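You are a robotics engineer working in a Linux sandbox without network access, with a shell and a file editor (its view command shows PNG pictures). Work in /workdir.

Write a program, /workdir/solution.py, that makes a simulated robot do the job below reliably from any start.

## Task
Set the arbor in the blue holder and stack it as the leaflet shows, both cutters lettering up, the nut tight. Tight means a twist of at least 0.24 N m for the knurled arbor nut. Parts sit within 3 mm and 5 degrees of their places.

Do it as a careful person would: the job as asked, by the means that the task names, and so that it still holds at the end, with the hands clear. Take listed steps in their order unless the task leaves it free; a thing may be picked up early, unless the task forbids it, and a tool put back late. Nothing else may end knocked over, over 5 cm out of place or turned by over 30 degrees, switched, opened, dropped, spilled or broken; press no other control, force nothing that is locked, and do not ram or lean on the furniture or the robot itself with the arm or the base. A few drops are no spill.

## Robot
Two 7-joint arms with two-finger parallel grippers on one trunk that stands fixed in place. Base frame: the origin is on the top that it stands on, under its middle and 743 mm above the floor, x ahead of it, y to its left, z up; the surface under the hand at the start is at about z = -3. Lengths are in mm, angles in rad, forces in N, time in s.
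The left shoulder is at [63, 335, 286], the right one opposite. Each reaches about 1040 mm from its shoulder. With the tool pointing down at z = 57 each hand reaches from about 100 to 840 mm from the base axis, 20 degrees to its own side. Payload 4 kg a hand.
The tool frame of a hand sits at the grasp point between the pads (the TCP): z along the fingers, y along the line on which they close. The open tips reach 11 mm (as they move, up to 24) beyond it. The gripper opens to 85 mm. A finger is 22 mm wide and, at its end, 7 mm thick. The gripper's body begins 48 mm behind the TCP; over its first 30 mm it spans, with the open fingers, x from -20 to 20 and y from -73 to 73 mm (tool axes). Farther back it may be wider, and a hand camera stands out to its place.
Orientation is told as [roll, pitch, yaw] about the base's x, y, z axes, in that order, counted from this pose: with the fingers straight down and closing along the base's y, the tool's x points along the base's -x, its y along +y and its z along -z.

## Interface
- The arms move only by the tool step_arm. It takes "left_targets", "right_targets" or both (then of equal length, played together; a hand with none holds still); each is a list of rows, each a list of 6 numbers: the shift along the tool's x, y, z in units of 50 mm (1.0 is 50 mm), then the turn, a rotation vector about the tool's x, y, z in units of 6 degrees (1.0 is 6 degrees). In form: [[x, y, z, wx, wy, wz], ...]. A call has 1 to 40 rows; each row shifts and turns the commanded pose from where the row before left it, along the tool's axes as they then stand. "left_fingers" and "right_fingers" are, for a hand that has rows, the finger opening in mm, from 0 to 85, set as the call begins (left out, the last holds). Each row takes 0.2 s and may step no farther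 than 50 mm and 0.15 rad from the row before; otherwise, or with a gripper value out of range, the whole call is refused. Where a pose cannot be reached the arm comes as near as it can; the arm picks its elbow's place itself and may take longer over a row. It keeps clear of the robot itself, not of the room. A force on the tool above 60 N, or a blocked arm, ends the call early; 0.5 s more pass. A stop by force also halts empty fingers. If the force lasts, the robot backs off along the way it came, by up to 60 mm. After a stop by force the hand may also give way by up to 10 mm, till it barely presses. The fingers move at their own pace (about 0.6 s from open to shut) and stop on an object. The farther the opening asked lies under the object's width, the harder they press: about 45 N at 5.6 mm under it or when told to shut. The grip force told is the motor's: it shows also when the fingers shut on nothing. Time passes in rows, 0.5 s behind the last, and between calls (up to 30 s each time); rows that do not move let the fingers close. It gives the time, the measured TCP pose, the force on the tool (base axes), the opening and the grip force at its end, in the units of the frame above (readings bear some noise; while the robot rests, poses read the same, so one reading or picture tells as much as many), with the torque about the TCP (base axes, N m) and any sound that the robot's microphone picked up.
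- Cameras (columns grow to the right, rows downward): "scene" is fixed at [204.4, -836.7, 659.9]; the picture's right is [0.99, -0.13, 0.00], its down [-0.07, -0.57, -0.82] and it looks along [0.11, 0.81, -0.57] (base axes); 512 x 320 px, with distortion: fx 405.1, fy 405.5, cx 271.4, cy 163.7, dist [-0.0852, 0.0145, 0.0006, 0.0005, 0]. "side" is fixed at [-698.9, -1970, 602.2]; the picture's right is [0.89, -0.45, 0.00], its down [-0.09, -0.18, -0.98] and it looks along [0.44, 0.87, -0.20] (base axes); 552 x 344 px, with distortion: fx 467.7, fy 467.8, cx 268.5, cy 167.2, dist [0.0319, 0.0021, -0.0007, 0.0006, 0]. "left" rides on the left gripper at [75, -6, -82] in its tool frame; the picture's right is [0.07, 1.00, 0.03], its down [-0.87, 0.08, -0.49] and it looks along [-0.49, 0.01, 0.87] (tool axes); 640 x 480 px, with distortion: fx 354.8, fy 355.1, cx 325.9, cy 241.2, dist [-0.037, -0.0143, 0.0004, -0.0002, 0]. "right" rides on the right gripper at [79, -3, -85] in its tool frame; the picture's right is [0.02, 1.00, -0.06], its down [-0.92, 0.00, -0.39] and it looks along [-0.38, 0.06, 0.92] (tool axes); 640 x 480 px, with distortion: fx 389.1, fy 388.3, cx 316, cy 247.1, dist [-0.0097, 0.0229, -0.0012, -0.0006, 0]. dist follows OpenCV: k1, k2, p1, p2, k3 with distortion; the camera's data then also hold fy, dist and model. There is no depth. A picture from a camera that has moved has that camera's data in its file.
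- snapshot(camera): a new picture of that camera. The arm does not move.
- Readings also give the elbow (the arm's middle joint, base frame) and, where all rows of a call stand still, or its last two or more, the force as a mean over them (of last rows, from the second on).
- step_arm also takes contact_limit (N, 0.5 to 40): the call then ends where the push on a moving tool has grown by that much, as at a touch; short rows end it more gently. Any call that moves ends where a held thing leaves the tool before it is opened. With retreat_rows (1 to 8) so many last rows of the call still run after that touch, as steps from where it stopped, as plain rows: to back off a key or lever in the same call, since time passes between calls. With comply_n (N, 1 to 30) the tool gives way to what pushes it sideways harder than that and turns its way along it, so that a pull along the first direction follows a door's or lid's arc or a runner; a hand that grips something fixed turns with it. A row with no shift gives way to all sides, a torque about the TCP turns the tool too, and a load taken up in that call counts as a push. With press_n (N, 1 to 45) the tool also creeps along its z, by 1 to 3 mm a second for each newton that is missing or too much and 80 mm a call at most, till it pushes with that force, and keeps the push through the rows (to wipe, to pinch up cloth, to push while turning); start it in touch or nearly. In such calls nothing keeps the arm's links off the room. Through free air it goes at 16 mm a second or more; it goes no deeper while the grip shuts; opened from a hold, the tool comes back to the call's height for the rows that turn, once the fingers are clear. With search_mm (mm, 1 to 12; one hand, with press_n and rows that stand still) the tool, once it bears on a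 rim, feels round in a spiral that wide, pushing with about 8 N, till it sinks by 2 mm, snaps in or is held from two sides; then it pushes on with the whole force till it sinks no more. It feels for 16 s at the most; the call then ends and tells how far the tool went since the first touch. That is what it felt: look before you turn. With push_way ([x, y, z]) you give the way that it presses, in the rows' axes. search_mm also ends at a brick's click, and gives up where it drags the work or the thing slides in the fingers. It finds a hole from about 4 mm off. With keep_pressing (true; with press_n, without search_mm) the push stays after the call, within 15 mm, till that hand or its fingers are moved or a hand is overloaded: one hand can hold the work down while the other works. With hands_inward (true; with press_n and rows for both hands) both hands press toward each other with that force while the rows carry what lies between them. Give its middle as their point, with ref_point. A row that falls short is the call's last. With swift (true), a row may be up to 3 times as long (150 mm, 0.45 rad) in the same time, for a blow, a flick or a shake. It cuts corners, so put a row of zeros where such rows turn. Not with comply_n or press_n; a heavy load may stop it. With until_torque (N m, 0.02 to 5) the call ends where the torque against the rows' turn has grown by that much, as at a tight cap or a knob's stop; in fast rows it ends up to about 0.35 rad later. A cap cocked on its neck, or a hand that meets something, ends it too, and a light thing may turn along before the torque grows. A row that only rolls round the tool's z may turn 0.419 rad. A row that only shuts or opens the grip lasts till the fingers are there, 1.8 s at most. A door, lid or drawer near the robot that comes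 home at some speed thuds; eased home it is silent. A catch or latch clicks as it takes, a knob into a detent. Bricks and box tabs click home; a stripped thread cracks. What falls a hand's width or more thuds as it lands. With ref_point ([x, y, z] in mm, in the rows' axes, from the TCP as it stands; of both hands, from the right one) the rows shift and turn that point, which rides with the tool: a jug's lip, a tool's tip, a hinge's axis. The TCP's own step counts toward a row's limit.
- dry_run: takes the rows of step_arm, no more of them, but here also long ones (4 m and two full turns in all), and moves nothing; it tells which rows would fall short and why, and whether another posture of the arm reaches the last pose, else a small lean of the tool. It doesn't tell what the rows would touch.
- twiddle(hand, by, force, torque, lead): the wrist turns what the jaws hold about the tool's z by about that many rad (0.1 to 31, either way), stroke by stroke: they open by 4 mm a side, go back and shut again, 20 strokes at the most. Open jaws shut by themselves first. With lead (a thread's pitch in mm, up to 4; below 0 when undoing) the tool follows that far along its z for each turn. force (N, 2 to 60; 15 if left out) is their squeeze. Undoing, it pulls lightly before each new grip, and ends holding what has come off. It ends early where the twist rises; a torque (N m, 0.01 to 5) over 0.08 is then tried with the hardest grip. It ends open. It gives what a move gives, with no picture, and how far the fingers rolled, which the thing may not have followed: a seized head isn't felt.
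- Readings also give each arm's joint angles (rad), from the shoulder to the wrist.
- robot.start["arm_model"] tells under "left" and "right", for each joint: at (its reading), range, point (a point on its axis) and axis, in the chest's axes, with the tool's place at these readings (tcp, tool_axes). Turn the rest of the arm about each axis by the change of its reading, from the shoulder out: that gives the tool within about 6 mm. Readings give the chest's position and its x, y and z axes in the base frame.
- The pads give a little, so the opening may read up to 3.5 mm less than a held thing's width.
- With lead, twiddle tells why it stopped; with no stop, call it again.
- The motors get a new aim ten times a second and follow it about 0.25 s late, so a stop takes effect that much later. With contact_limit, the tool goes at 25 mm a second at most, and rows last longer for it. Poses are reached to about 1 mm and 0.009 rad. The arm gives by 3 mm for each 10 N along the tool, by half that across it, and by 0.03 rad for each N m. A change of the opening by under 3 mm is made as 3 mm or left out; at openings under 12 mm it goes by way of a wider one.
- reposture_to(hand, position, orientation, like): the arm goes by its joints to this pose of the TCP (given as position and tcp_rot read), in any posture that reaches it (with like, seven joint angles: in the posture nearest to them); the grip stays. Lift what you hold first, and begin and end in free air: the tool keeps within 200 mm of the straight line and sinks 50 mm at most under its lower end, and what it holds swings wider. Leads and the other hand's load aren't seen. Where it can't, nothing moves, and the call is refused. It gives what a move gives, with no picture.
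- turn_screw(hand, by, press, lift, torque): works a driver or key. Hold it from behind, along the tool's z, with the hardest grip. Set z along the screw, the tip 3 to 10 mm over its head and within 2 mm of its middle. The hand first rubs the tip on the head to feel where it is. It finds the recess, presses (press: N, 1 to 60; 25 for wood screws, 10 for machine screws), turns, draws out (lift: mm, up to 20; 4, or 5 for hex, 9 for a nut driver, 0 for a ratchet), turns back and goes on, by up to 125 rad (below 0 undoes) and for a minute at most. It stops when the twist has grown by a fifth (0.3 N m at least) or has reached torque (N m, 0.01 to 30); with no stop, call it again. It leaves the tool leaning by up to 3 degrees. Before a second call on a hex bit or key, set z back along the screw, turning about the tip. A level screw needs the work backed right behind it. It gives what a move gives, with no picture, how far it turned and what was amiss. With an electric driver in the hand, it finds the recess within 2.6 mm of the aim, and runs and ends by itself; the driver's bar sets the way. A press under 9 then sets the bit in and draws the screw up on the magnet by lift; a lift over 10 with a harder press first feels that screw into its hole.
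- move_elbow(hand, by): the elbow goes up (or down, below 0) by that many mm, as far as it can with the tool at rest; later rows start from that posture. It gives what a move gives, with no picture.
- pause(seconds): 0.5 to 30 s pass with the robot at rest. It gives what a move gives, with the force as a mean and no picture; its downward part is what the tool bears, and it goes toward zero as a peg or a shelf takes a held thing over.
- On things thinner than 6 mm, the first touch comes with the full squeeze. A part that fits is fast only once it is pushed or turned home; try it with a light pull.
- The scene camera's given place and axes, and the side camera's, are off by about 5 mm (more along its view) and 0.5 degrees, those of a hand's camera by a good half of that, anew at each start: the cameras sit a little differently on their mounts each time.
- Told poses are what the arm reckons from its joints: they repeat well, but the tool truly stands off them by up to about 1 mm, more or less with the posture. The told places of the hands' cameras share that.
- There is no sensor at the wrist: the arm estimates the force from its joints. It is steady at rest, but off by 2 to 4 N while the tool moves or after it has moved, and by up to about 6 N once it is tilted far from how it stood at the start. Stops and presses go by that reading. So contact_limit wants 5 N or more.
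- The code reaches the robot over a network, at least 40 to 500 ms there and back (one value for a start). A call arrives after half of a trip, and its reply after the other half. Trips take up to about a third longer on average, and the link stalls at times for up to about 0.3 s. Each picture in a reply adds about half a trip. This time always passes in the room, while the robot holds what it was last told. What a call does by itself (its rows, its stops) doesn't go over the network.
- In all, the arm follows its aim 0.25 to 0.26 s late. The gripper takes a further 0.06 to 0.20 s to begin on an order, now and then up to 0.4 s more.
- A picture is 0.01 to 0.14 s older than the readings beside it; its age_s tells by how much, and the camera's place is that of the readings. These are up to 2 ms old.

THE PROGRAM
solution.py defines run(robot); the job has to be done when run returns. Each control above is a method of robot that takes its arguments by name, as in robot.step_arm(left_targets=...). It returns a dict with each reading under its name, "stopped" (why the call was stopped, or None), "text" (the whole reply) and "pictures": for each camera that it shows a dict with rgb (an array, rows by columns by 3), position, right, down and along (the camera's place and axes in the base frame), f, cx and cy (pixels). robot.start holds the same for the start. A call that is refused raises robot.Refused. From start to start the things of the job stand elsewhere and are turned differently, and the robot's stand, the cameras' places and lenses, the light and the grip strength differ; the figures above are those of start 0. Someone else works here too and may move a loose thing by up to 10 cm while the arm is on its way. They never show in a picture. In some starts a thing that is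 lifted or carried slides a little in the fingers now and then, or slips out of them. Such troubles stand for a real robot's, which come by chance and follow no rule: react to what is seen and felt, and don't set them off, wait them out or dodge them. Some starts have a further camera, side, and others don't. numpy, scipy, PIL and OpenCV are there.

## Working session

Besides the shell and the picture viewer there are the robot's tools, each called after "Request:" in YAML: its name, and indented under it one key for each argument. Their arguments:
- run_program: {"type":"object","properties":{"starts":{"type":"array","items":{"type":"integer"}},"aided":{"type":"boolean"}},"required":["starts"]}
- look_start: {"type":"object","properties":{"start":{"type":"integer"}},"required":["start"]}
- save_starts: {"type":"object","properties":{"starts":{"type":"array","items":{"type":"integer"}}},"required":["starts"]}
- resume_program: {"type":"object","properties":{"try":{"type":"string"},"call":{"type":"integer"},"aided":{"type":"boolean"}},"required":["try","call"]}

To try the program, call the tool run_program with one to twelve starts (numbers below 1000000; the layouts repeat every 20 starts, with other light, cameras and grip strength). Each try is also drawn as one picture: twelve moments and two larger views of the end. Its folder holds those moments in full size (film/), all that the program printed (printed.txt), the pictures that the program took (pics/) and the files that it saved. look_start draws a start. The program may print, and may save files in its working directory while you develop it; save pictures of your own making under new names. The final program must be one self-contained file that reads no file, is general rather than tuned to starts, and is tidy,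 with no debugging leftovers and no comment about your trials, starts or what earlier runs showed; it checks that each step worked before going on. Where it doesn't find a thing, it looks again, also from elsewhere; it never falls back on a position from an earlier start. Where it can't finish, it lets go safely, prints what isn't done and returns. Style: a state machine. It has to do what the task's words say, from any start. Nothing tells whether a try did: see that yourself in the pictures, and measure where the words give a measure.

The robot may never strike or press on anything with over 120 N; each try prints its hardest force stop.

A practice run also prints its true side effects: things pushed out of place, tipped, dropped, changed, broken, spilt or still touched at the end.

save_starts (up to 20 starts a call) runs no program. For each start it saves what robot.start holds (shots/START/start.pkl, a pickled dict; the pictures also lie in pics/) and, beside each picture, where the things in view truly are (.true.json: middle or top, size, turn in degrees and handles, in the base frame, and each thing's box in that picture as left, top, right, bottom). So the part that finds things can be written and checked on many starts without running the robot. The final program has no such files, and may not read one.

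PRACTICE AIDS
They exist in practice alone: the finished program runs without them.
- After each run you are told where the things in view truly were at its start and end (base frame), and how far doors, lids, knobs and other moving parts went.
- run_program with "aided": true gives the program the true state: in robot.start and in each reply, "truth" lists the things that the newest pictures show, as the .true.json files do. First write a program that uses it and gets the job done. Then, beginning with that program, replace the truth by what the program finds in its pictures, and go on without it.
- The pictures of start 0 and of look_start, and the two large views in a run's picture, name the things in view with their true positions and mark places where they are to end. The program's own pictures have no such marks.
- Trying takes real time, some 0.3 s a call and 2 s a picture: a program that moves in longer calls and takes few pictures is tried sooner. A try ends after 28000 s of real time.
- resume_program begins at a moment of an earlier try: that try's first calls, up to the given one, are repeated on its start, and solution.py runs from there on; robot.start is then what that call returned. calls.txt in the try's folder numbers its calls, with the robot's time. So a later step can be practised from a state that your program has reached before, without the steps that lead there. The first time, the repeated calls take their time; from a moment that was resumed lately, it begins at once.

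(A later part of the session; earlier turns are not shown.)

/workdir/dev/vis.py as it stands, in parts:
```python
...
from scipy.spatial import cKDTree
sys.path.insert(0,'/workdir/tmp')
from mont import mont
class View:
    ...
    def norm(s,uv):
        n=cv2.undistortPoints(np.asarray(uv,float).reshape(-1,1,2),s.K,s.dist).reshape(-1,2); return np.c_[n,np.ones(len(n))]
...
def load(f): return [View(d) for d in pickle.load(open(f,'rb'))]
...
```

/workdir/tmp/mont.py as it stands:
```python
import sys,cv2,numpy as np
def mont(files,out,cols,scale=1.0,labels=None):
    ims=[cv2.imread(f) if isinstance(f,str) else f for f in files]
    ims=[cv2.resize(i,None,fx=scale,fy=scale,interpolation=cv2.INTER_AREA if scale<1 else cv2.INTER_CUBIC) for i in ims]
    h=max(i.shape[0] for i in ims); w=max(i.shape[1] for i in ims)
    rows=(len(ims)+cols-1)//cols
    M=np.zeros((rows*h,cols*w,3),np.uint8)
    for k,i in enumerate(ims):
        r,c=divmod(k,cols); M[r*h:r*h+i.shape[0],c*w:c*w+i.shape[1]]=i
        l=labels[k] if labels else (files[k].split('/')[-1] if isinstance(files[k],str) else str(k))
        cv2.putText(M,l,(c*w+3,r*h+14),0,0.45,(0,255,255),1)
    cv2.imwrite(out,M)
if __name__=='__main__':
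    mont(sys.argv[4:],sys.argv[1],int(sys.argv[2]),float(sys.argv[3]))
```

```bash
cd /workdir && ls shots/21 shots/21/pics; python3 -c "
import pickle
d=pickle.load(open('shots/21/start.pkl','rb'));print(d.keys())
"
```

```text
shots/21:
pics
start.pkl

shots/21/pics:
000_left.json
000_left.png
000_left.true.json
000_right.json
000_right.png
000_right.true.json
000_scene.json
000_scene.png
000_scene.true.json
000_side.json
000_side.png
000_side.true.json
dict_keys(['stopped', 'text', 't', 'left_position', 'left_tcp_rot', 'left_contact_force', 'left_torque', 'left_finger_gap', 'left_finger_force', 'left_joint angles', 'left_elbow', 'right_position', 'right_tcp_rot', 'right_contact_force', 'right_torque', 'right_finger_gap', 'right_finger_force', 'right_joint angles', 'right_elbow', 'chest position', 'chest axes', 'pictures', 'arm_model'])
```

```bash
cd /workdir && cat shots/21/pics/000_scene.true.json | head -c 1500; echo; python3 - <<'E'
import json,glob
for s in list(range(0,41)):
    T={}
    for f in glob.glob(f'shots/{s}/pics/*.true.json'):
        j=json.load(open(f)); j=j if isinstance(j,list) else j.get('things',j)
        for t in j: T[t['name']]=t
    print(s,' | '.join(f"{n[:7]} {[round(v) for v in T[n]['centre']]} {T[n]['size'][0]}/{T[n]['size'][2]} y{T[n]['yaw']} t{T[n]['tilt']}" for n in ['stub arbor','large slab cutter','small slab cutter','long collar'] if n in T))
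E
```

```text
{"time_s": 0.0, "things": [{"name": "stub arbor", "centre": [382.0, 52.0, 102.0], "size": [42.0, 32.0, 210.0], "yaw": 88.0, "tilt": 0, "foot_top_z": [-3.0, 207.0], "box": [275, 123, 284, 161]}, {"name": "short collar", "centre": [206.0, 367.0, 3.0], "size": [28.0, 28.0, 12.0], "yaw": 107.0, "tilt": 0, "foot_top_z": [-3.0, 9.0], "box": [206, 139, 211, 144]}, {"name": "large slab cutter", "centre": [232.0, -283.0, 10.0], "size": [50.0, 49.0, 25.0], "yaw": 48.0, "tilt": 0, "foot_top_z": [-3.0, 22.0], "box": [305, 208, 317, 221]}, {"name": "long collar", "centre": [204.0, 21.0, 7.0], "size": [28.0, 28.0, 19.0], "yaw": 159.0, "tilt": 0, "foot_top_z": [-3.0, 16.0], "box": [252, 175, 258, 183]}, {"name": "small slab cutter", "centre": [4.0, -106.0, 7.0], "size": [40.0, 40.0, 20.0], "yaw": 129.0, "tilt": 0, "foot_top_z": [-3.0, 17.0], "box": [235, 213, 244, 223]}, {"name": "running bush", "centre": [304.0, -41.0, 4.0], "size": [34.0, 34.0, 14.0], "yaw": 45.0, "tilt": 0, "foot_top_z": [-3.0, 11.0], "box": [277, 172, 285, 180]}, {"name": "knurled arbor nut", "centre": [217.0, 152.0, 6.0], "size": [34.0, 34.0, 17.0], "yaw": -172.0, "tilt": 0, "foot_top_z": [-3.0, 14.0], "box": [234, 159, 241, 166]}, {"name": "leaflet", "centre": [555.0, 64.0, 132.0], "size": [426.0, 195.0, 269.0], "yaw": -89.0, "tilt": 0, "foot_top_z": [-3.0, 266.0], "box": [258, 79, 352, 164]}, {"name": "arbor block", "centre": [360.0, 173.0, 24.0], "size": [90.0, 90.0, 54.0], "yaw": -39.0, "tilt": 0, "foot_top_z": [-3
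0 
1 stub ar [382, 52, 102] 42.0/210.0 y88.0 t0 | large s [232, -283, 10] 50.0/25.0 y48.0 t0 | small s [4, -106, 7] 40.0/20.0 y129.0 t0 | long co [204, 21, 7] 28.0/19.0 y159.0 t0
2 stub ar [223, 62, 96] 42.0/210.0 y-144.0 t0 | large s [382, -51, 3] 50.0/25.0 y-12.0 t0 | small s [401, 62, 1] 40.0/20.0 y101.0 t0 | long co [218, 286, 0] 28.0/19.0 y-58.0 t0
3 stub ar [210, 242, 98] 42.0/210.0 y-169.0 t0 | large s [266, -266, 6] 50.0/25.0 y-112.0 t0 | small s [18, 148, 3] 40.0/20.0 y136.0 t0 | long co [123, -172, 3] 28.0/19.0 y-152.0 t0
4 stub ar [457, 27, 104] 42.0/210.0 y-172.0 t0 | large s [433, -136, 12] 50.0/25.0 y-6.0 t0 | small s [192, -106, 9] 40.0/20.0 y-32.0 t0 | long co [97, -32, 9] 28.0/19.0 y-142.0 t0
5 stub ar [284, 186, 104] 42.0/210.0 y35.0 t0 | large s [411, -39, 12] 50.0/25.0 y36.0 t0 | small s [475, 101, 9] 40.0/20.0 y111.0 t0 | long co [195, -44, 9] 28.0/19.0 y87.0 t0
6 stub ar [356, -76, 97] 42.0/210.0 y-81.0 t0 | large s [229, -92, 5] 50.0/25.0 y-53.0 t0 | small s [143, 87, 2] 40.0/20.0 y-156.0 t0 | long co [306, 61, 2] 28.0/19.0 y141.0 t0
7 stub ar [218, 12, 96] 42.0/210.0 y55.0 t0 | large s [457, -115, 3] 50.0/25.0 y67.0 t0 | small s [307, -109, 1] 40.0/20.0 y-153.0 t0 | long co [217, 145, 0] 28.0/19.0 y-100.0 t0
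8 stub ar [354, -2, 104] 42.0/210.0 y-67.0 t0 | large s [84, -90, 12] 50.0/25.0 y20.0 t0 | small s [185, 114, 9] 40.0/20.0 y32.0 t0 | long co [461, 290, 9] 28.0/19.0 y51.0 t0
9 stub ar [110, 34, 97] 42.0/210.0 y-153.0 t0 | large s [217, -251, 4] 50.0/25.0 y-149.0 t0 | small s [210, 18, 2] 40.0/20.0 y13.0 t0 | long co [338, 98, 1] 28.0/19.0 y156.0 t0
10 stub ar [78, 124, 100] 42.0/210.0 y-65.0 t0 | large s [426, -24, 7] 50.0/25.0 y-34.0 t0 | small s [386, 79, 5] 40.0/20.0 y-54.0 t0 | long co [215, 25, 4] 28.0/19.0 y-133.0 t0
11 stub ar [113, 107, 103] 42.0/210.0 y-65.0 t0 | large s [429, -220, 10] 50.0/25.0 y-102.0 t0 | small s [282, 154, 8] 40.0/20.0 y67.0 t0 | long co [329, 112, 7] 28.0/19.0 y124.0 t0
12 stub ar [361, 9, 101] 42.0/210.0 y-19.0 t0 | large s [413, 75, 9] 50.0/25.0 y87.0 t0 | small s [173, -45, 6] 40.0/20.0 y-171.0 t0 | long co [263, 99, 6] 28.0/19.0 y10.0 t0
13 stub ar [199, 513, 100] 42.0/210.0 y-163.0 t0 | large s [304, 114, 7] 50.0/25.0 y-80.0 t0 | small s [403, 91, 5] 40.0/20.0 y-112.0 t0 | long co [177, 135, 4] 28.0/19.0 y46.0 t0
14 stub ar [443, 25, 98] 42.0/210.0 y-99.0 t0 | large s [364, 80, 6] 50.0/25.0 y-124.0 t0 | small s [239, -175, 3] 40.0/20.0 y69.0 t0 | long co [511, 334, 3] 28.0/19.0 y-153.0 t0
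15 stub ar [174, -12, 104] 42.0/210.0 y-176.0 t0 | large s [355, -179, 11] 50.0/25.0 y91.0 t0 | small s [307, 173, 9] 40.0/20.0 y160.0 t0 | long co [475, 168, 8] 28.0/19.0 y39.0 t0
16 stub ar [411, -20, 97] 42.0/210.0 y-48.0 t0 | large s [369, 292, 4] 50.0/25.0 y166.0 t0 | small s [319, -166, 2] 40.0/20.0 y147.0 t0 | long co [219, 27, 1] 28.0/19.0 y-25.0 t0
17 stub ar [180, 244, 99] 42.0/210.0 y-80.0 t0 | large s [109, 231, 7] 50.0/25.0 y123.0 t0 | small s [203, -206, 4] 40.0/20.0 y12.0 t0 | long co [284, 246, 4] 28.0/19.0 y21.0 t0
18 stub ar [264, 90, 97] 42.0/210.0 y110.0 t0 | large s [261, -250, 5] 50.0/25.0 y142.0 t0 | small s [308, -113, 2] 40.0/20.0 y43.0 t0 | long co [184, -58, 2] 28.0/19.0 y-173.0 t0
19 stub ar [276, 265, 103] 42.0/210.0 y-111.0 t0 | large s [407, -42, 11] 50.0/25.0 y68.0 t0 | small s [200, -53, 8] 40.0/20.0 y94.0 t0 | long co [404, 345, 8] 28.0/19.0 y-62.0 t0
20 
21 stub ar [382, 52, 102] 42.0/210.0 y88.0 t0 | large s [232, -283, 10] 50.0/25.0 y48.0 t0 | small s [4, -106, 7] 40.0/20.0 y129.0 t0 | long co [204, 21, 7] 28.0/19.0 y159.0 t0
22 stub ar [223, 62, 96] 42.0/210.0 y-144.0 t0 | large s [382, -51, 3] 50.0/25.0 y-12.0 t0 | small s [401, 62, 1] 40.0/20.0 y101.0 t0 | long co [218, 286, 0] 28.0/19.0 y-58.0 t0
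23 stub ar [210, 243, 98] 42.0/210.0 y-169.0 t0 | large s [266, -266, 6] 50.0/25.0 y-112.0 t0 | small s [18, 148, 3] 40.0/20.0 y136.0 t0 | long co [123, -172, 3] 28.0/19.0 y-152.0 t0
24 stub ar [457, 27, 104] 42.0/210.0 y-172.0 t0 | large s [433, -136, 12] 50.0/25.0 y-6.0 t0 | small s [192, -106, 9] 40.0/20.0 y-32.0 t0 | long co [97, -32, 9] 28.0/19.0 y-142.0 t0
25 stub ar [284, 186, 104] 42.0/210.0 y35.0 t0 | large s [411, -39, 12] 50.0/25.0 y36.0 t0 | small s [475, 101, 9] 40.0/20.0 y111.0 t0 | long co [195, -44, 9] 28.0/19.0 y87.0 t0
26 stub ar [356, -76, 97] 42.0/210.0 y-81.0 t0 | large s [229, -92, 5] 50.0/25.0 y-53.0 t0 | small s [143, 87, 2] 40.0/20.0 y-156.0 t0 | long co [306, 61, 2] 28.0/19.0 y141.0 t0
27 stub ar [218, 12, 96] 42.0/210.0 y55.0 t0 | large s [457, -115, 3] 50.0/25.0 y67.0 t0 | small s [307, -109, 1] 40.0/20.0 y-153.0 t0 | long co [217, 145, 0] 28.0/19.0 y-100.0 t0
28 stub ar [354, -2, 104] 42.0/210.0 y-67.0 t0 | large s [84, -90, 12] 50.0/25.0 y20.0 t0 | small s [185, 114, 9] 40.0/20.0 y32.0 t0 | long co [461, 290, 9] 28.0/19.0 y51.0 t0
29 stub ar [110, 34, 97] 42.0/210.0 y-153.0 t0 | large s [217, -251, 4] 50.0/25.0 y-149.0 t0 | small s [210, 18, 2] 40.0/20.0 y13.0 t0 | long co [338, 98, 1] 28.0/19.0 y156.0 t0
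30 
31 stub ar [113, 107, 103] 42.0/210.0 y-65.0 t0 | large s [429, -220, 10] 50.0/25.0 y-102.0 t0 | small s [282, 154, 8] 40.0/20.0 y67.0 t0 | long co [329, 112, 7] 28.0/19.0 y124.0 t0
32 stub ar [361, 9, 101] 42.0/210.0 y-19.0 t0 | large s [413, 75, 9] 50.0/25.0 y87.0 t0 | small s [173, -45, 6] 40.0/20.0 y-171.0 t0 | long co [263, 99, 6] 28.0/19.0 y10.0 t0
33 stub ar [199, 513, 100] 42.0/210.0 y-163.0 t0 | large s [304, 114, 7] 50.0/25.0 y-80.0 t0 | small s [403, 91, 5] 40.0/20.0 y-112.0 t0 | long co [177, 135, 4] 28.0/19.0 y46.0 t0
34 stub ar [443, 25, 98] 42.0/210.0 y-99.0 t0 | large s [364, 80, 6] 50.0/25.0 y-124.0 t0 | small s [239, -175, 3] 40.0/20.0 y69.0 t0 | long co [511, 334, 3] 28.0/19.0 y-153.0 t0
35 stub ar [174, -12, 104] 42.0/210.0 y-176.0 t0 | large s [355, -179, 11] 50.0/25.0 y91.0 t0 | small s [307, 173, 9] 40.0/20.0 y160.0 t0 | long co [474, 168, 8] 28.0/19.0 y39.0 t0
36 stub ar [411, -20, 97] 42.0/210.0 y-48.0 t0 | large s [369, 292, 4] 50.0/25.0 y166.0 t0 | small s [319, -166, 2] 40.0/20.0 y147.0 t0 | long co [219, 27, 1] 28.0/19.0 y-25.0 t0
37 stub ar [180, 244, 99] 42.0/210.0 y-80.0 t0 | large s [109, 231, 7] 50.0/25.0 y123.0 t0 | small s [203, -206, 4] 40.0/20.0 y12.0 t0 | long co [284, 246, 4] 28.0/19.0 y21.0 t0
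38 stub ar [264, 90, 97] 42.0/210.0 y110.0 t0 | large s [261, -250, 5] 50.0/25.0 y142.0 t0 | small s [308, -113, 2] 40.0/20.0 y43.0 t0 | long co [184, -58, 2] 28.0/19.0 y-173.0 t0
39 stub ar [276, 265, 103] 42.0/210.0 y-111.0 t0 | large s [407, -42, 11] 50.0/25.0 y68.0 t0 | small s [200, -53, 8] 40.0/20.0 y94.0 t0 | long co [404, 345, 8] 28.0/19.0 y-62.0 t0
40 
```

```bash
mkdir -p /workdir/src && cd /workdir
cat > src/00_head.py <<'E'
"""Set a stub arbor in its holder, stack the cutter gang on it and tighten the nut.

Lengths are in mm, angles in rad, and places in the robot's base frame.
"""
import itertools
import math
from dataclasses import dataclass, replace

import cv2
import numpy as np
from scipy import ndimage
from scipy.optimize import least_squares, linear_sum_assignment
from scipy.spatial.transform import Rotation

UP = np.array([0.0, 0.0, 1.0])
TOOL_DOWN = np.diag([-1.0, 1.0, -1.0])


def wrap(angle):
    return (angle + math.pi) % math.tau - math.pi


def polar(radius, angle, z=0.0):
    return np.stack(np.broadcast_arrays(radius * np.cos(angle), radius * np.sin(angle), z), -1)


def bearing(vector):
    return math.atan2(vector[1], vector[0])


def apart(a, b):
    """The distance between two places as seen from above."""
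    return math.hypot(a[0] - b[0], a[1] - b[1])


def turned(heading, tilt=0.0):
    return Rotation.from_euler("yz", [-tilt, heading]).as_matrix()


def finger_reach(gap):
    """How far the fingertips stand beyond the TCP at this opening."""
    return float(np.interp(gap, [0, 28, 44, 60, 85], [24, 23.6, 21.9, 18.9, 10.7]))


def blur(image, sigma):
    return cv2.GaussianBlur(image, (0, 0), sigma)
E
cat > src/10_shapes.py <<'E'


# ---------------------------------------------------------------- the things of the job

def circle(radius, z):
    return polar(radius, np.linspace(0, math.tau, 49), z)


def with_flats(radius, half_width, z):
    line = circle(radius, z)
    line[:, 1] = np.clip(line[:, 1], -half_width, half_width)
    return line


def keyed_bore(radius, z):
    half_width, depth = 2.3, 10.3
    start = math.asin(half_width / radius)
    arc = polar(radius, np.linspace(start, math.tau - start, 40), z)
    return np.vstack([arc, [[depth, -half_width, z], [depth, half_width, z]], arc[:1]])


def toothed(radius, teeth, z):
    share = np.add.outer(np.arange(teeth), [0.0, 0.05, 0.3, 0.65]).ravel() / teeth
    line = polar(np.tile(radius - np.array([3.8, 0.0, 0.5, 2.0]), teeth), share * math.tau, z)
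    return np.vstack([line, line[:1]])


def edge_points(line, spacing):
    """Evenly spaced points of a line in space, each followed by the line's direction there."""
    run = np.r_[0, np.cumsum(np.linalg.norm(np.diff(line, axis=0), axis=1))]
    at = np.linspace(0, run[-1], max(2, round(run[-1] / spacing)) + 1)
    ends = np.stack([np.interp(at, run, column) for column in line.T], 1)
    steps = np.diff(ends, axis=0)
    return np.hstack([ends[:-1] + steps / 2, steps / np.linalg.norm(steps, axis=1)[:, None]])


class Shape:
    """A turned thing in its own frame: z along its axis from its foot, x toward its key."""

    def __init__(self, name, tubes, lines):
        self.name = name
        self.tubes = tubes  # (bottom, top, inner radius, outer radius)
        self.height = max(tube[1] for tube in tubes)
        self.radius = max(tube[3] for tube in tubes)
        self.rims = np.vstack([edge_points(np.array(line, float), gap) for line, gap in lines])

    def edges(self, eye):
        """The points of the rims and outlines that show from this eye."""
        found = [self.rims]
        for bottom, top, _, radius in self.tubes:
            if apart(eye, UP) > 3 * radius:
                for side in (-1, 1):
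                    angle = bearing(eye) + side * math.acos(radius / apart(eye, UP))
                    found.append(edge_points(polar(radius, angle, [bottom, top]), 5))
        points = np.vstack(found)
        rays = eye - points[:, :3]
        rays /= np.linalg.norm(rays, axis=1)[:, None]
        probes = points[:, None, :3] + rays[:, None] * np.geomspace(1, 2 * self.height, 24)[:, None]
        r, z = np.hypot(probes[..., 0], probes[..., 1]), probes[..., 2]
        hidden = np.zeros(len(points), bool)
        for bottom, top, inner, outer in self.tubes:
            hidden |= ((bottom < z) & (z < top) & (inner < r) & (r < outer - 0.3)).any(1)
        return points[~hidden]


class Ring(Shape):
    def __init__(self, name, diameter, height, bore=8.4, keyed=False, teeth=0, coloured=False):
        radius = diameter / 2
        self.bore, self.keyed, self.teeth, self.coloured = bore, keyed, teeth, coloured
        lines = []
        for z in (0, height):
            lines.append((keyed_bore(bore, z) if keyed else circle(bore, z), 1.0))
            lines.append((toothed(radius, teeth, z) if teeth else circle(radius, z), 1.8))
        super().__init__(name, [(0, height, bore, radius)], lines)


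FLANGE_TOP = 110
KEY_TOP = 181
ARBOR = Shape(
    "arbor",
    [(0, 96, 0, 12), (96, FLANGE_TOP, 0, 18), (FLANGE_TOP, 196, 0, 8), (196, 210, 0, 6.7)],
    [(circle(12, 0), 2), (with_flats(21, 16, 96), 2), (with_flats(21, 16, FLANGE_TOP), 2),
     (circle(6.2, 210), 1.5)])
HOLDER = Shape(
    "holder", [(0, 24, 12.5, 42)],
    [(circle(42, 0), 4), (circle(42, 24), 4), (circle(14.5, 24), 2)]
    + [(circle(4.5, 28) + [33.5 * side, 0, 0], 1.5) for side in (-1, 1)]
    + [([[x, y * side, 35] for x, y in ((12, 16.5), (12, 28), (-12, 28), (-12, 16.5), (12, 16.5))], 2)
       for side in (-1, 1)])
NUT = Ring("nut", 34, 17, bore=7.4)
RINGS = [  # in the leaflet's order, from the flange up
    Ring("short collar", 28, 12, keyed=True),
    Ring("large cutter", 50, 25, keyed=True, teeth=12),
    Ring("long collar", 28, 19, keyed=True),
    Ring("small cutter", 40, 20, keyed=True, teeth=10, coloured=True),
    Ring("running bush", 34, 14, coloured=True),
    NUT,
]


@dataclass
class Thing:
    """A shape at a place; score tells how well the pictures bear that out, up to 1."""
    shape: Shape
    foot: np.ndarray
    axes: np.ndarray
    scale: float = 1.0
    score: float = 0.0

    @property
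    def height(self):
        return self.shape.height * self.scale

    @property
    def radius(self):
        return self.shape.radius * self.scale

    @property
    def yaw(self):
        return bearing(self.axes[:, 0])

    def along(self, distance):
        return self.foot + self.axes[:, 2] * distance
E
cat > src/20_view.py <<'E'


# ---------------------------------------------------------------- pictures

def edge_field(image):
    """For each pixel, the doubled angle of the edge's normal as a vector, of length 1 on a crest."""
    gx = cv2.Sobel(image, cv2.CV_32F, 1, 0, scale=1 / 8)
    gy = cv2.Sobel(image, cv2.CV_32F, 0, 1, scale=1 / 8)
    xx, yy, xy = (np.einsum("ijk,ijk->ij", a, b) for a, b in ((gx, gx), (gy, gy), (gx, gy)))
    crest = cv2.dilate(xx + yy, np.ones((3, 3))) + EPS ** 2
    return np.dstack([(xx - yy) / crest, 2 * xy / crest])

EPS = 0.03
OPPONENT = np.array([[1 / 3, 1 / 3, 1 / 3], [1, -1, 0], [0.3, 0.3, -0.6]], np.float32)


class View:
    """A picture of a hand camera, free of distortion, with the place it was taken from."""

    def __init__(self, picture, hand, tcp, tool, gap, mount_error):
        self.hand, self.tcp, self.tool = hand, tcp, tool
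        self.lens = np.array([[picture["f"], 0, picture["cx"]],
                              [0, picture.get("fy", picture["f"]), picture["cy"]], [0, 0, 1]])
        self.told_eye = np.array(picture["position"], float)
        self.told_axes = Rotation.from_matrix(
            np.array([picture["right"], picture["down"], picture["along"]]).T).as_matrix()
        self.correct(mount_error)
        rgb = np.asarray(picture["rgb"], np.uint8)
        maps = cv2.initUndistortRectifyMap(self.lens, np.array(picture.get("dist", [0.0] * 5), float),
                                           None, self.lens, rgb.shape[1::-1], cv2.CV_32FC1)
        self.rgb = cv2.remap(rgb, *maps, cv2.INTER_CUBIC, borderMode=cv2.BORDER_REPLICATE)
        self.clear = cv2.remap(np.ones(rgb.shape[:2], np.uint8), *maps, cv2.INTER_NEAREST)
        self.mask_fingers(gap)
        self.colour = np.log(blur(self.rgb.astype(np.float32), 0.7) + 12) @ OPPONENT.T
        self.edges = np.dstack([edge_field(self.colour), self.clear]) * self.clear[..., None]

    def correct(self, mount_error):
        self.eye = self.told_eye + self.tool @ mount_error[:3]
        self.axes = self.told_axes @ Rotation.from_rotvec(mount_error[3:]).as_matrix()

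    def mask_fingers(self, gap):
        inner, tip = gap / 2 - 1, finger_reach(gap) + 2
        pad = [(inner, tip), (inner + 11, tip), (inner, tip - 42), (inner + 16, tip - 42)]
        links = [(inner, tip - 38), (inner + 30, tip - 38), (inner - 8, -48), (inner + 38, -48)]
        for side, outline in itertools.product((-1, 1), (pad, links)):
            corners = np.array([[x, side * y, z] for x in (-14, 14) for y, z in outline])
            pixels = self.project(self.tcp + corners @ self.tool.T)
            cv2.fillConvexPoly(self.clear, cv2.convexHull(pixels.astype(np.int32)), 0)

    def project(self, points):
        seen = (points - self.eye) @ (self.axes @ self.lens.T)
        return (seen[..., :2] / np.maximum(seen[..., 2:], 1)).astype(np.float32)

    def sample(self, image, points):
        return cv2.remap(image, self.project(points)[None], None, cv2.INTER_LINEAR)[0]


def calibrate(views):
    """The mounting error of each hand's camera and the bench's height, from the bench's grain."""
    hands = sorted({view.hand for view in views})
    sift, matcher = cv2.SIFT_create(1500, contrastThreshold=0.008), cv2.BFMatcher()
    features = []
    for view in views:
        keys, looks = sift.detectAndCompute(cv2.cvtColor(view.rgb, cv2.COLOR_RGB2GRAY), view.clear)
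        pixels = np.array([[key.pt[0] - 0.25, key.pt[1] - 0.25, 1] for key in keys]).reshape(-1, 3)
        features.append((pixels @ np.linalg.inv(view.lens).T, looks))
    owners, rays = [], []
    for i, j in itertools.combinations(range(len(views)), 2):
        if min(len(features[i][0]), len(features[j][0])) >= 2:
            pairs = [a for a, b in matcher.knnMatch(features[i][1], features[j][1], k=2)
                     if a.distance < 0.75 * b.distance]
            for pair in sorted(pairs, key=lambda match: match.distance)[:60]:
                owners.append((i, j))
                rays.append((features[i][0][pair.queryIdx], features[j][0][pair.trainIdx]))
    owners, rays = np.array(owners, int).reshape(-1, 2), np.array(rays).reshape(-1, 2, 3)
    mount_spread = np.array([3, 3, 3, 0.006, 0.006, 0.006])

    def unpack(x):
        rows = x[1:].reshape(-1, 6)
        return x[0], dict(zip(hands, rows * mount_spread)), rows[len(hands):]

    def mismatch(x):
        bench, errors, wobble = unpack(x)
        for view in views:
            view.correct(errors[view.hand])
        eyes = (np.array([view.eye for view in views]) + wobble[:, :3] * 0.3)[owners]
        axes = Rotation.from_rotvec(wobble[:, 3:] * 0.0007).as_matrix() @ [view.axes for view in views]
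        ways = np.einsum("nkij,nkj->nki", axes[owners], rays)
        spots = eyes[..., :2] + ways[..., :2] * (bench - eyes[..., 2:]) / ways[..., 2:]
        return spots[:, 0] - spots[:, 1]

    def residuals(x, tolerance):
        error = mismatch(x)
        return np.r_[(error / np.sqrt(1 + (error ** 2).sum(1)[:, None] / tolerance ** 2)).ravel(), x[1:]]

    x = np.zeros(1 + 6 * (len(hands) + len(views)))
    for gate, tolerance in ((40, 8), (10, 2), (3, 0.8)):
        near = np.linalg.norm(mismatch(x), axis=1) < gate
        owners, rays = owners[near], rays[near]
        if len(owners) < 100:
            return None
        x = least_squares(residuals, x, args=(tolerance,), max_nfev=6).x
    mismatch(x)
    return unpack(x)[:2]
E
cat > src/30_fit.py <<'E'


# ---------------------------------------------------------------- finding things

def agreement(thing, views, changes):
    """How well the views show the thing's edges after each change (shift, turn, growth) of it.

    The turn is about the middle of the thing's top and in the thing's own axes.
    """
    changes = np.atleast_2d(changes)
    maps = thing.axes @ Rotation.from_rotvec(changes[:, 3:6]).as_matrix()
    maps = maps.transpose(0, 2, 1) * (thing.scale * (1 + changes[:, 6, None, None]))
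    tops = (thing.along(thing.height) + changes[:, :3])[:, None]
    total, count = np.zeros(len(changes)), np.zeros(len(changes))
    for view in views:
        edges = thing.shape.edges((view.eye - thing.foot) @ thing.axes / thing.scale)
        if view.sample(view.clear, thing.foot + edges[:, :3] @ thing.axes.T).mean() < 0.4:
            continue
        points = tops + (edges[:, :3] - UP * thing.shape.height) @ maps
        pixels = view.project(points)
        dx, dy = np.moveaxis(view.project(points + edges[:, 3:] @ maps) - pixels, -1, 0)
        field = cv2.remap(view.edges, pixels, None, cv2.INTER_LINEAR)
        total += ((field[..., 0] * (dy * dy - dx * dx) - field[..., 1] * 2 * dx * dy)
                  / (dx * dx + dy * dy + 1e-6)).sum(1)
        count += field[..., 2].sum(1)
    return total / np.maximum(count, 1)


def changed(thing, change, score):
    axes = thing.axes @ Rotation.from_rotvec(change[3:6]).as_matrix()
    growth = 1 + change[6]
    foot = thing.along(thing.height) + change[:3] - axes[:, 2] * thing.height * growth
    return Thing(thing.shape, foot, axes, thing.scale * growth, float(score))


def refine(thing, views, freedom, rounds=7):
    """The best fit near the given one; each row of freedom is a change that may be made."""
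    random = np.random.default_rng(0)
    mean, spread = np.zeros(len(freedom)), np.eye(len(freedom))
    best = mean
    for _ in range(rounds):
        trials = np.vstack([best, mean, random.multivariate_normal(mean, spread, 40 * len(freedom))])
        trials = np.clip(trials, -2.5, 2.5)
        scores = agreement(thing, views, trials @ freedom)
        elite = trials[np.argsort(-scores)[:len(trials) // 8]]
        best, mean, spread = elite[0], elite.mean(0), 0.8 * np.cov(elite.T) + 0.2 * spread
    return changed(thing, best @ freedom, scores.max())


def leeway(across=0.0, up=0.0, lean=0.0, spin=0.0, growth=0.0):
    sizes = np.array([across, across, up, lean, lean, spin, growth])
    return np.diag(sizes)[sizes > 0]


def best_spin(thing, views, steps=12):
    """The thing turned about its own axis to where it fits best."""
    changes = np.zeros((15, 7))
    changes[:, 5] = (np.arange(15) - 7) / 15 * math.tau / steps
    fits = []
    for step in range(steps):
        spun = replace(thing, axes=thing.axes @ turned(step * math.tau / steps))
        scores = agreement(spun, views, changes)
        fits.append(changed(spun, changes[scores.argmax()], scores.max()))
    return max(fits, key=lambda fit: fit.score)


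class Plan:
    """Views laid flat on a rectangle of the bench; rows run along x and columns along y."""

    def __init__(self, views, bench, corner, size, pitch):
        self.views, self.bench, self.corner, self.pitch = views, bench, np.array(corner[:2], float), pitch
        self.size = (round(size[1] / pitch), round(size[0] / pitch))
        self.seen = [self.flat(view, view.clear) for view in views]
        self.edges = [edge_field(self.flat(view, view.colour)) * cv2.erode(seen, np.ones((5, 5)))[..., None]
                      for view, seen in zip(views, self.seen)]

    def flat(self, view, image):
        origin = np.r_[self.corner, self.bench] - view.eye
        warp = view.lens @ view.axes.T @ np.array([[0, self.pitch, 0], [self.pitch, 0, 0], origin]).T
        columns, rows = np.arange(self.size[0]), np.arange(self.size[1])[:, None]
        flat = cv2.warpPerspective(image, warp, self.size, flags=cv2.INTER_LINEAR | cv2.WARP_INVERSE_MAP)
        flat[warp[2, 0] * columns + warp[2, 1] * rows + warp[2, 2] < 1] = 0
        return flat

    def summed(self, layers, height):
        """The sum of one flat layer for each view, as they fall on a level over the bench."""
        total = 0
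        for view, layer in zip(self.views, layers):
            eye = view.eye[2] - self.bench
            shrink = max(eye - height, 1) / eye
            row, column = (view.eye[:2] - self.corner) / self.pitch * (1 - shrink)
            total = total + cv2.warpAffine(layer, np.array([[shrink, 0, column], [0, shrink, row]]), self.size)
        return total

    def roundness(self, height, radii):
        """For each place, how much of level circles about it the views agree on."""
        field = self.summed(self.edges, height) / (self.summed(self.seen, height)[..., None] + np.float32(1))
        half = math.ceil(max(radii) / self.pitch) + 3
        rows, columns = np.mgrid[-half:half + 1, -half:half + 1]
        bands = [np.exp(-(np.hypot(rows, columns) - radius / self.pitch) ** 2) for radius in radii]
        band = np.mean([band / band.sum() for band in bands], 0)
        angle = 2 * np.arctan2(rows, columns)
        return (cv2.filter2D(field[..., 0], -1, band * np.cos(angle))
                + cv2.filter2D(field[..., 1], -1, band * np.sin(angle)))

    def likely_places(self, shape, count):
        if shape is ARBOR:
            votes = self.roundness(FLANGE_TOP, [21, 21, 16.5]) + self.roundness(shape.height, [6.2])
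        elif shape is HOLDER:
            votes = self.roundness(shape.height, [shape.radius, shape.radius, 14])
        else:
            votes = self.roundness(shape.height, [shape.radius - bool(shape.teeth), shape.bore])
        rows, columns = np.nonzero((votes == ndimage.maximum_filter(votes, round(24 / self.pitch))) & (votes > 0.03))
        order = np.argsort(-votes[rows, columns])[:count]
        return [np.r_[self.corner + self.pitch * np.array([rows[k], columns[k]]), self.bench] for k in order]


def fit_upright(shape, place, views):
    thing = best_spin(Thing(shape, place, np.eye(3)), views)
    thing = refine(thing, views, leeway(across=1.5, spin=0.05), rounds=4)
    return thing
E
cat > build.sh <<'E'
#!/bin/sh
# ./build.sh [dev]: joins src/ into solution.py; "dev" adds the recorder
cd /workdir; cat src/[0-8]*.py > solution.py; cp solution.py dev/sol.py
[ "$1" = dev ] && cat src/9*.py >> solution.py
python3 -m py_compile solution.py; wc -l solution.py
E
chmod +x build.sh; cp solution.py dev/exp_start1.py; ./build.sh
cat > dev/off.py <<'E'
import sys,pickle,time,math,cv2,numpy as np
sys.path[:0]=['/workdir/dev','/workdir/tmp']
import sol; from sol import *
from mont import mont
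np.set_printoptions(precision=2,suppress=True,linewidth=170)
TN={'arbor':'stub arbor','short collar':'short collar','long collar':'long collar','large cutter':'large slab cutter','small cutter':'small slab cutter','running bush':'running bush','nut':'knurled arbor nut'}
def mkview(d,err=None):
    pic=dict(d,rgb=cv2.imdecode(d['png'],1)); v=View(pic,d['hand'],d['p'],d['R'],d['gap'],d.get('err',np.zeros(6)) if err is None else err); v.d=d; return v
def truth(D):
    T={}
    for d in D:
        for t in d['truth'] or []: T[t['name']]=t
    return T
def old(s):
    D=[d for d in pickle.load(open(f'/workdir/data/s{s}.pkl','rb')) if d['tag'] in('survey','spin')]
    z,E=pickle.load(open('/workdir/data/cal2.pkl','rb'))[s]
    return [mkview(d,E[d['hand']]) for d in D],truth(D),z
def overlay(th,v,size=300,pad=8,draw=True):
    e=th.shape.edges((v.eye-th.foot)@th.axes/th.scale); u=v.project(th.foot+th.scale*e[:,:3]@th.axes.T)
    c=(u.min(0)+u.max(0))/2; k=size/((u.max(0)-u.min(0)).max()+2*pad)
    im=cv2.warpAffine(v.rgb[...,::-1],np.array([[k,0,size/2-k*c[0]],[0,k,size/2-k*c[1]]]),(size,size),flags=cv2.INTER_CUBIC)
    if draw:
        for p in (u-c)*k+size/2: cv2.circle(im,(int(p[0]*8),int(p[1]*8)),6,(0,255,0),-1,cv2.LINE_AA,3)
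    return im
E
cat > tmp/c2.py <<'E'
import sys; sys.path.insert(0,'dev')
from off import *
from multiprocessing import Pool
cv2.setNumThreads(1)
C=pickle.load(open('data/cal.pkl','rb'))
def f(s):
    D=[d for d in pickle.load(open(f'data/s{s}.pkl','rb')) if d['tag'] in('survey','spin')]
    V=[mkview(d) for d in D];t=time.time();z,E=calibrate(V)
    print(s,round(time.time()-t),round(z,2),truth(D)['stub arbor']['foot_top_z'][0],[round(C[s,h][1],2) for h in E],*[(E[h]-C[s,h][0])*[1,1,1,1e3,1e3,1e3] for h in E],flush=True)
    return s,(z,E)
pickle.dump(dict(Pool(2).map(f,[s for s in range(1,21) if s!=6])),open('data/cal2.pkl','wb'))
E
OMP_NUM_THREADS=1 OPENBLAS_NUM_THREADS=1 python3 tmp/c2.py
```

```text
394 solution.py
4 9 -0.82 -1.0 [np.float64(-1.24), np.float64(-0.22)] [-0.14  0.04  0.12  0.12 -0.24  0.69] [-0.1   0.01  0.04  0.22 -0.17  0.36]
1 9 -2.78 -3.0 [np.float64(-2.86), np.float64(-2.53)] [-0.    0.06 -0.11  0.03 -0.11  0.43] [-0.1   0.07  0.17  0.15 -0.12  0.25]
2 8 -8.92 -9.0 [np.float64(-9.09), np.float64(-9.18)] [-0.24 -0.03  0.7   0.06 -0.02  0.67] [ 0.03 -0.02 -0.58  0.03  0.07  0.19]
5 9 -0.95 -1.0 [np.float64(-1.14), np.float64(-0.55)] [ 0.01  0.17 -0.04 -0.03 -0.42  0.55] [ 0.01  0.13  0.12  0.05 -0.35  0.21]
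7 7 -8.88 -9.0 [np.float64(-8.26), np.float64(-8.68)] [-0.09  0.07  0.29  0.21 -0.37  1.19] [ 0.02 -0.07  0.18  0.01  0.16  0.49]
3 8 -6.56 -7.0 [np.float64(-7.24), np.float64(-6.81)] [-0.21 -0.1  -0.5   0.36  0.27 -1.32] [-0.32 -0.03  0.37  0.2   0.12 -0.96]
8 8 -0.97 -1.0 [np.float64(-0.52), np.float64(-1.31)] [-0.07  0.18  0.7  -0.1  -0.31  0.25] [ 0.14  0.04 -0.27 -0.22 -0.14  0.73]
11 8 -2.01 -2.0 [np.float64(-2.83), np.float64(-1.56)] [-0.15 -0.08 -0.81  0.38  0.66 -2.28] [-0.14 -0.07  0.6  -0.05 -0.09  0.11]
12 7 -4.66 -4.0 [np.float64(-5.31), np.float64(-3.36)] [ 0.25  0.05 -1.17  0.24 -0.62  2.85] [-0.23  0.18  0.95  0.19 -0.13  0.76]
9 8 -8.48 -8.0 [np.float64(-8.21), np.float64(-8.35)] [-0.05  0.03  0.11  0.06 -0.16  0.52] [-0.14 -0.05  0.18  0.19  0.14 -0.41]
13 8 -4.82 -5.0 [np.float64(-4.93), np.float64(-5.79)] [-0.04 -0.2  -0.36  0.15  0.61 -2.11] [-0.23 -0.09 -0.07  0.08  0.28 -2.14]
10 8 -5.44 -5.0 [np.float64(-5.01), np.float64(-5.22)] [ 0.01  0.11  0.28  0.08 -0.39  1.3 ] [ 0.12  0.02  0.   -0.18  0.06  0.62]
14 9 -6.71 -7.0 [np.float64(-6.67), np.float64(-6.74)] [-0.25  0.09  0.35  0.37 -0.17  0.12] [ 0.02 -0.03 -0.07 -0.15 -0.   -0.06]
17 8 -6.2 -6.0 [np.float64(-6.59), np.float64(-5.26)] [ 0.13 -0.08 -0.68 -0.    0.32 -0.27] [-0.2   0.03  0.9   0.15 -0.12  0.25]
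15 8 -1.49 -1.0 [np.float64(-1.8), np.float64(-1.22)] [ 0.04  0.02 -0.19 -0.05  0.1   0.65] [-0.1   0.14  0.44 -0.   -0.42  1.82]
18 9 -7.86 -8.0 [np.float64(-8.04), np.float64(-7.39)] [-0.07 -0.01 -0.25  0.2  -0.18  0.32] [-0.24 -0.11  0.63 -0.    0.34 -0.7 ]
19 8 -1.31 -2.0 [np.float64(-1.07), np.float64(-0.73)] [ 0.24 -0.07 -0.96  0.18 -0.22  0.33] [-0.01 -0.01  0.57 -0.05  0.15 -1.39]
16 10 -8.4 -8.0 [np.float64(-7.17), np.float64(-7.64)] [-0.06  0.    0.72  0.38 -0.22  1.3 ] [ 0.21 -0.28 -0.29  0.13  0.76 -1.33]
20 10 -3.62 -3.0 [np.float64(-2.21), np.float64(-2.74)] [ 0.11  0.01  0.19  0.46 -0.23  1.7 ] [ 0.39  0.01 -0.24 -0.14  0.05 -0.76]
```

```bash
cd /workdir && cat > tmp/d1.py <<'E'
import sys; sys.path.insert(0,'dev')
from off import *
from multiprocessing import Pool
cv2.setNumThreads(1)
def f(s):
    V,T,z=old(s);t=time.time();P=Plan(V,z,(-200,-650),(1000,1400),1.25);t1=time.time()-t;o=f'{s}:'
    for sh in [HOLDER,ARBOR]+RINGS:
        F=[fit_upright(sh,p,V) for p in P.likely_places(sh,3)]
        def nm(f):
            for n,tn in TN.items():
                if tn in T and apart(T[tn]['centre'],f.foot)<5: return '*' if n==sh.name else n[0]+n[-3]
            return '?'
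        o+=' | '+' '.join(f'{nm(f)}{f.score*100:.0f}' for f in F)
    print(o,f'{t1:.0f} {time.time()-t:.0f}',flush=True)
Pool(2).map(f,[s for s in range(1,21) if s!=6],1)
E
export OMP_NUM_THREADS=1 OPENBLAS_NUM_THREADS=1; python3 tmp/d1.py
```

```text
1: | ?56 ll10 ?11 | *43 ?12 ?7 | ll36 ru35 *43 | *51 ru17 nn11 | *48 ?24 ru33 | *44 nn18 ru22 | nn42 *44 ll27 | *57 ru39 st36 1 9
2: | ?51 ?13 ?9 | *49 ?9 ?6 | *48 ll35 ru32 | *50 st18 ?11 | *41 sl29 ru28 | *37 nn20 ru19 | nn42 *43 st26 | *59 ru34 st33 1 9
3: | ?50 ?11 ?9 | *41 ?5 ?4 | *48 ll33 ru28 | *48 sl11 ?11 | *44 sl35 ?24 | *40 nn19 ?19 | *47 nn40 ?29 | *53 ru41 st32 1 8
4: | ?55 ll11 ?13 | *47 ?10 ?5 | *49 ll33 ru26 | *48 st19 ll13 | *46 sl32 ?23 | *39 nn21 ru16 | nn43 *45 st27 | *57 st36 ru37 1 8
5: | ?50 ?16 ll10 | *45 ?4 ?3 | *49 ll37 ru29 | *46 st16 ll14 | *45 sl33 ru32 | *35 nn20 ru19 | nn44 *45 sl32 | *55 ru38 st36 1 8
7: | ?55 ll9 ?11 | *50 ?10 ?4 | *50 ll34 ru30 | *48 st18 nn12 | *46 sl35 ?22 | nn20 *38 ru19 | *51 nn41 sl30 | *53 ru43 st33 1 8
9: | ?53 ?11 ll8 | *45 ?7 ?5 | *50 ll40 ru32 | *52 st22 ll12 | *45 sl32 ru33 | *40 nn19 ru17 | nn40 *46 st29 | *56 st39 ru40 1 7
8: | ?51 ?9 ?9 | *48 ?11 ?5 | *45 ll30 ru28 | *50 st17 ?13 | *40 ?24 sl31 | *41 nn20 ru19 | nn42 *45 st25 | *53 ru39 st34 1 7
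10: | ?53 ?17 ll9 | *49 ?7 ?10 | *49 ll39 ru29 | *49 st20 ?12 | *49 ru29 ?22 | *34 ru17 nn18 | nn40 *45 st28 | *51 ru38 st35 1 7
11: | ?54 ?16 ?20 | *48 ?11 ?6 | *44 ll33 ?22 | *46 st16 ?13 | *36 sl29 ?25 | nn20 *31 ru19 | nn46 *40 sl29 | *57 ru37 st31 1 7
12: | ?49 ?10 ?16 | *43 ?11 ?7 | *44 ll34 ?18 | *40 st16 ?10 | *42 sl31 ?18 | nn20 *35 ll21 | nn40 *36 sl28 | *53 ru30 st27 1 7
13: | ?51 ?13 ll9 | *42 ?10 ?4 | *47 ll32 ru27 | *44 st18 ll11 | *44 sl37 ru29 | *32 nn20 ru17 | nn44 *40 st29 | *57 ru34 st36 1 7
15: | ?52 ?13 nn11 | *51 ?6 ?2 | *42 ll33 ru27 | *50 st18 ?13 | *43 sl26 st27 | nn19 *33 ru16 | nn44 *47 st24 | *57 ru35 st32 1 7
14: | ?52 ?14 ?11 | *40 ?7 ?8 | *51 ll35 ru28 | *47 st16 ?11 | *40 sl39 ru29 | *36 ru19 nn21 | nn46 *43 sl28 | *56 ru38 st30 1 7
17: | ?51 ?11 ?8 | *42 ?2 ?9 | *47 ll32 ru31 | *44 st16 ru10 | *45 ru29 sl29 | *45 ru19 nn21 | nn45 *44 st24 | *60 st32 ru35 1 7
16: | ?52 ?10 ?9 | *41 ?7 ?8 | *46 ll36 ru31 | *44 st16 ll13 | *46 ?27 ru31 | *36 nn19 ru17 | nn42 *46 st30 | *54 st40 ru41 1 7
18: | ?53 ?12 ll9 | *50 ?4 ?6 | *46 ll37 ?24 | *47 st19 ll14 | *43 sl33 ?25 | *35 nn23 ru19 | *51 nn42 sl31 | *53 ru48 st35 1 6
19: | ?51 ?15 ?10 | *44 ?7 ?3 | *48 ?29 ru29 | *43 st19 ll13 | *41 sl33 ?22 | *37 nn21 ru18 | nn46 *46 sl32 | *57 ru40 st36 1 7
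20: | ?52 ?11 ll9 | *41 ?10 ?11 | *47 ll30 ru27 | *40 st17 ll12 | *45 sl30 ?24 | *38 nn19 ru16 | *43 nn37 sl29 | *51 ru36 st33 1 6
```

```bash
cd /workdir && cat > tmp/d2.py <<'E'
import sys; sys.path.insert(0,'dev')
from off import *
V,T,z=old(1);E=pickle.load(open('data/cal2.pkl','rb'))[1][1]
P=Plan(V,z,(-200,-650),(1000,1400),1.25)
D=[d for k in (1,4) for d in pickle.load(open(f'data/e{k}.pkl','rb'))]
print([(i,d['tag']) for i,d in enumerate(D)])
W=[mkview(d,E[d['hand']]) for d in D]
o=[]
for sh in [HOLDER,ARBOR]+RINGS:
    p=P.likely_places(sh,1)[0] if sh is HOLDER else np.r_[T[TN[sh.name]]['centre'][:2],z]
    f=fit_upright(sh,p,V)
    c=[(np.linalg.norm(v.eye-f.foot),i) for i,v in enumerate(W+V) if agreement(f,[v],np.zeros(7))[0]>0.12]
    c.sort();print(sh.name,f.foot,math.degrees(f.yaw),c[:3])
    for _,i in c[:2]:
        v=(W+V)[i];g=refine(f,[v],leeway(across=1,spin=.03));print(g.foot,g.score)
        o+=[overlay(g,v,draw=False),overlay(g,v)]
mont(o,'tmp/m1.png',8,0.8,['']*len(o))
E
python3 tmp/d2.py
```

```text
[(0, 'arbor above'), (1, 'arbor at'), (2, 'arbor gripped'), (3, 'arbor lifted'), (4, 'arbor over'), (5, 'arbor over'), (6, 'arbor in'), (7, 'arbor set'), (8, 'at'), (9, 'held'), (10, 'over'), (11, 'set'), (12, 'at'), (13, 'held'), (14, 'over'), (15, 'set'), (16, 'at'), (17, 'held'), (18, 'over'), (19, 'on'), (20, 'tw'), (21, 'tw'), (22, 'tw'), (23, 'tw'), (24, 'set')]
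holder [287.59  41.22  -2.78] 81.40212293868991 [(np.float64(222.66110337423459), 6), (np.float64(251.3603885994059), 21), (np.float64(251.9993211994432), 23)]
[287.45  41.28  -2.78] 0.4296415874651411
[287.52  41.07  -2.78] 0.2831070569096779
arbor [382.11  51.96  -2.78] 87.23886745404003 [(np.float64(290.37260102639425), 1), (np.float64(290.4400358736769), 2), (np.float64(374.4523096417083), 0)]
[382.31  52.66  -2.78] 0.4805814175992399
[381.62  53.01  -2.78] 0.39934299751847446
short collar [206.3  367.92  -2.78] 110.83826690046443 [(np.float64(447.0913268491465), 25), (np.float64(498.1441363580958), 26), (np.float64(509.92176537396693), 38)]
[206.02 367.91  -2.78] 0.5705856891892711
[206.04 368.5   -2.78] 0.455014387821624
large cutter [ 231.69 -282.01   -2.78] 47.37468449566303 [(np.float64(449.82604749102626), 42), (np.float64(452.04117273262307), 34), (np.float64(470.6290279894053), 36)]
[ 231.5  -281.82   -2.78] 0.5633572805956536
[ 231.74 -282.38   -2.78] 0.5314022886986826
long collar [203.86  21.22  -2.78] 159.5988459561201 [(np.float64(227.36112760183252), 6), (np.float64(318.7841608768113), 7), (np.float64(322.121998771808), 5)]
[203.81  21.08  -2.78] 0.5332340913660386
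[203.69  21.1   -2.78] 0.5117854707559962
small cutter [   4.05 -105.44   -2.78] 130.31270887738498 [(np.float64(137.19908589823862), 8), (np.float64(471.40889231152755), 36), (np.float64(493.8479017939922), 41)]
[   4.61 -105.89   -2.78] 0.4285728730351092
[   4.26 -105.47   -2.78] 0.45610973446868186
running bush [304.27 -40.59  -2.78] -89.2987471902477 [(np.float64(134.19501427994004), 12), (np.float64(208.3083875115915), 6), (np.float64(288.04773442328275), 1)]
[303.94 -40.16  -2.78] 0.3335642034357244
[304.19 -40.83  -2.78] 0.3600722418891059
nut [216.79 152.45  -2.78] -49.76480035819297 [(np.float64(133.7380581280964), 16), (np.float64(255.38524753099549), 10), (np.float64(289.32739261810787), 6)]
[216.44 153.07  -2.78] 0.5587944497867506
[217.15 152.71  -2.78] 0.6157644684325109
```

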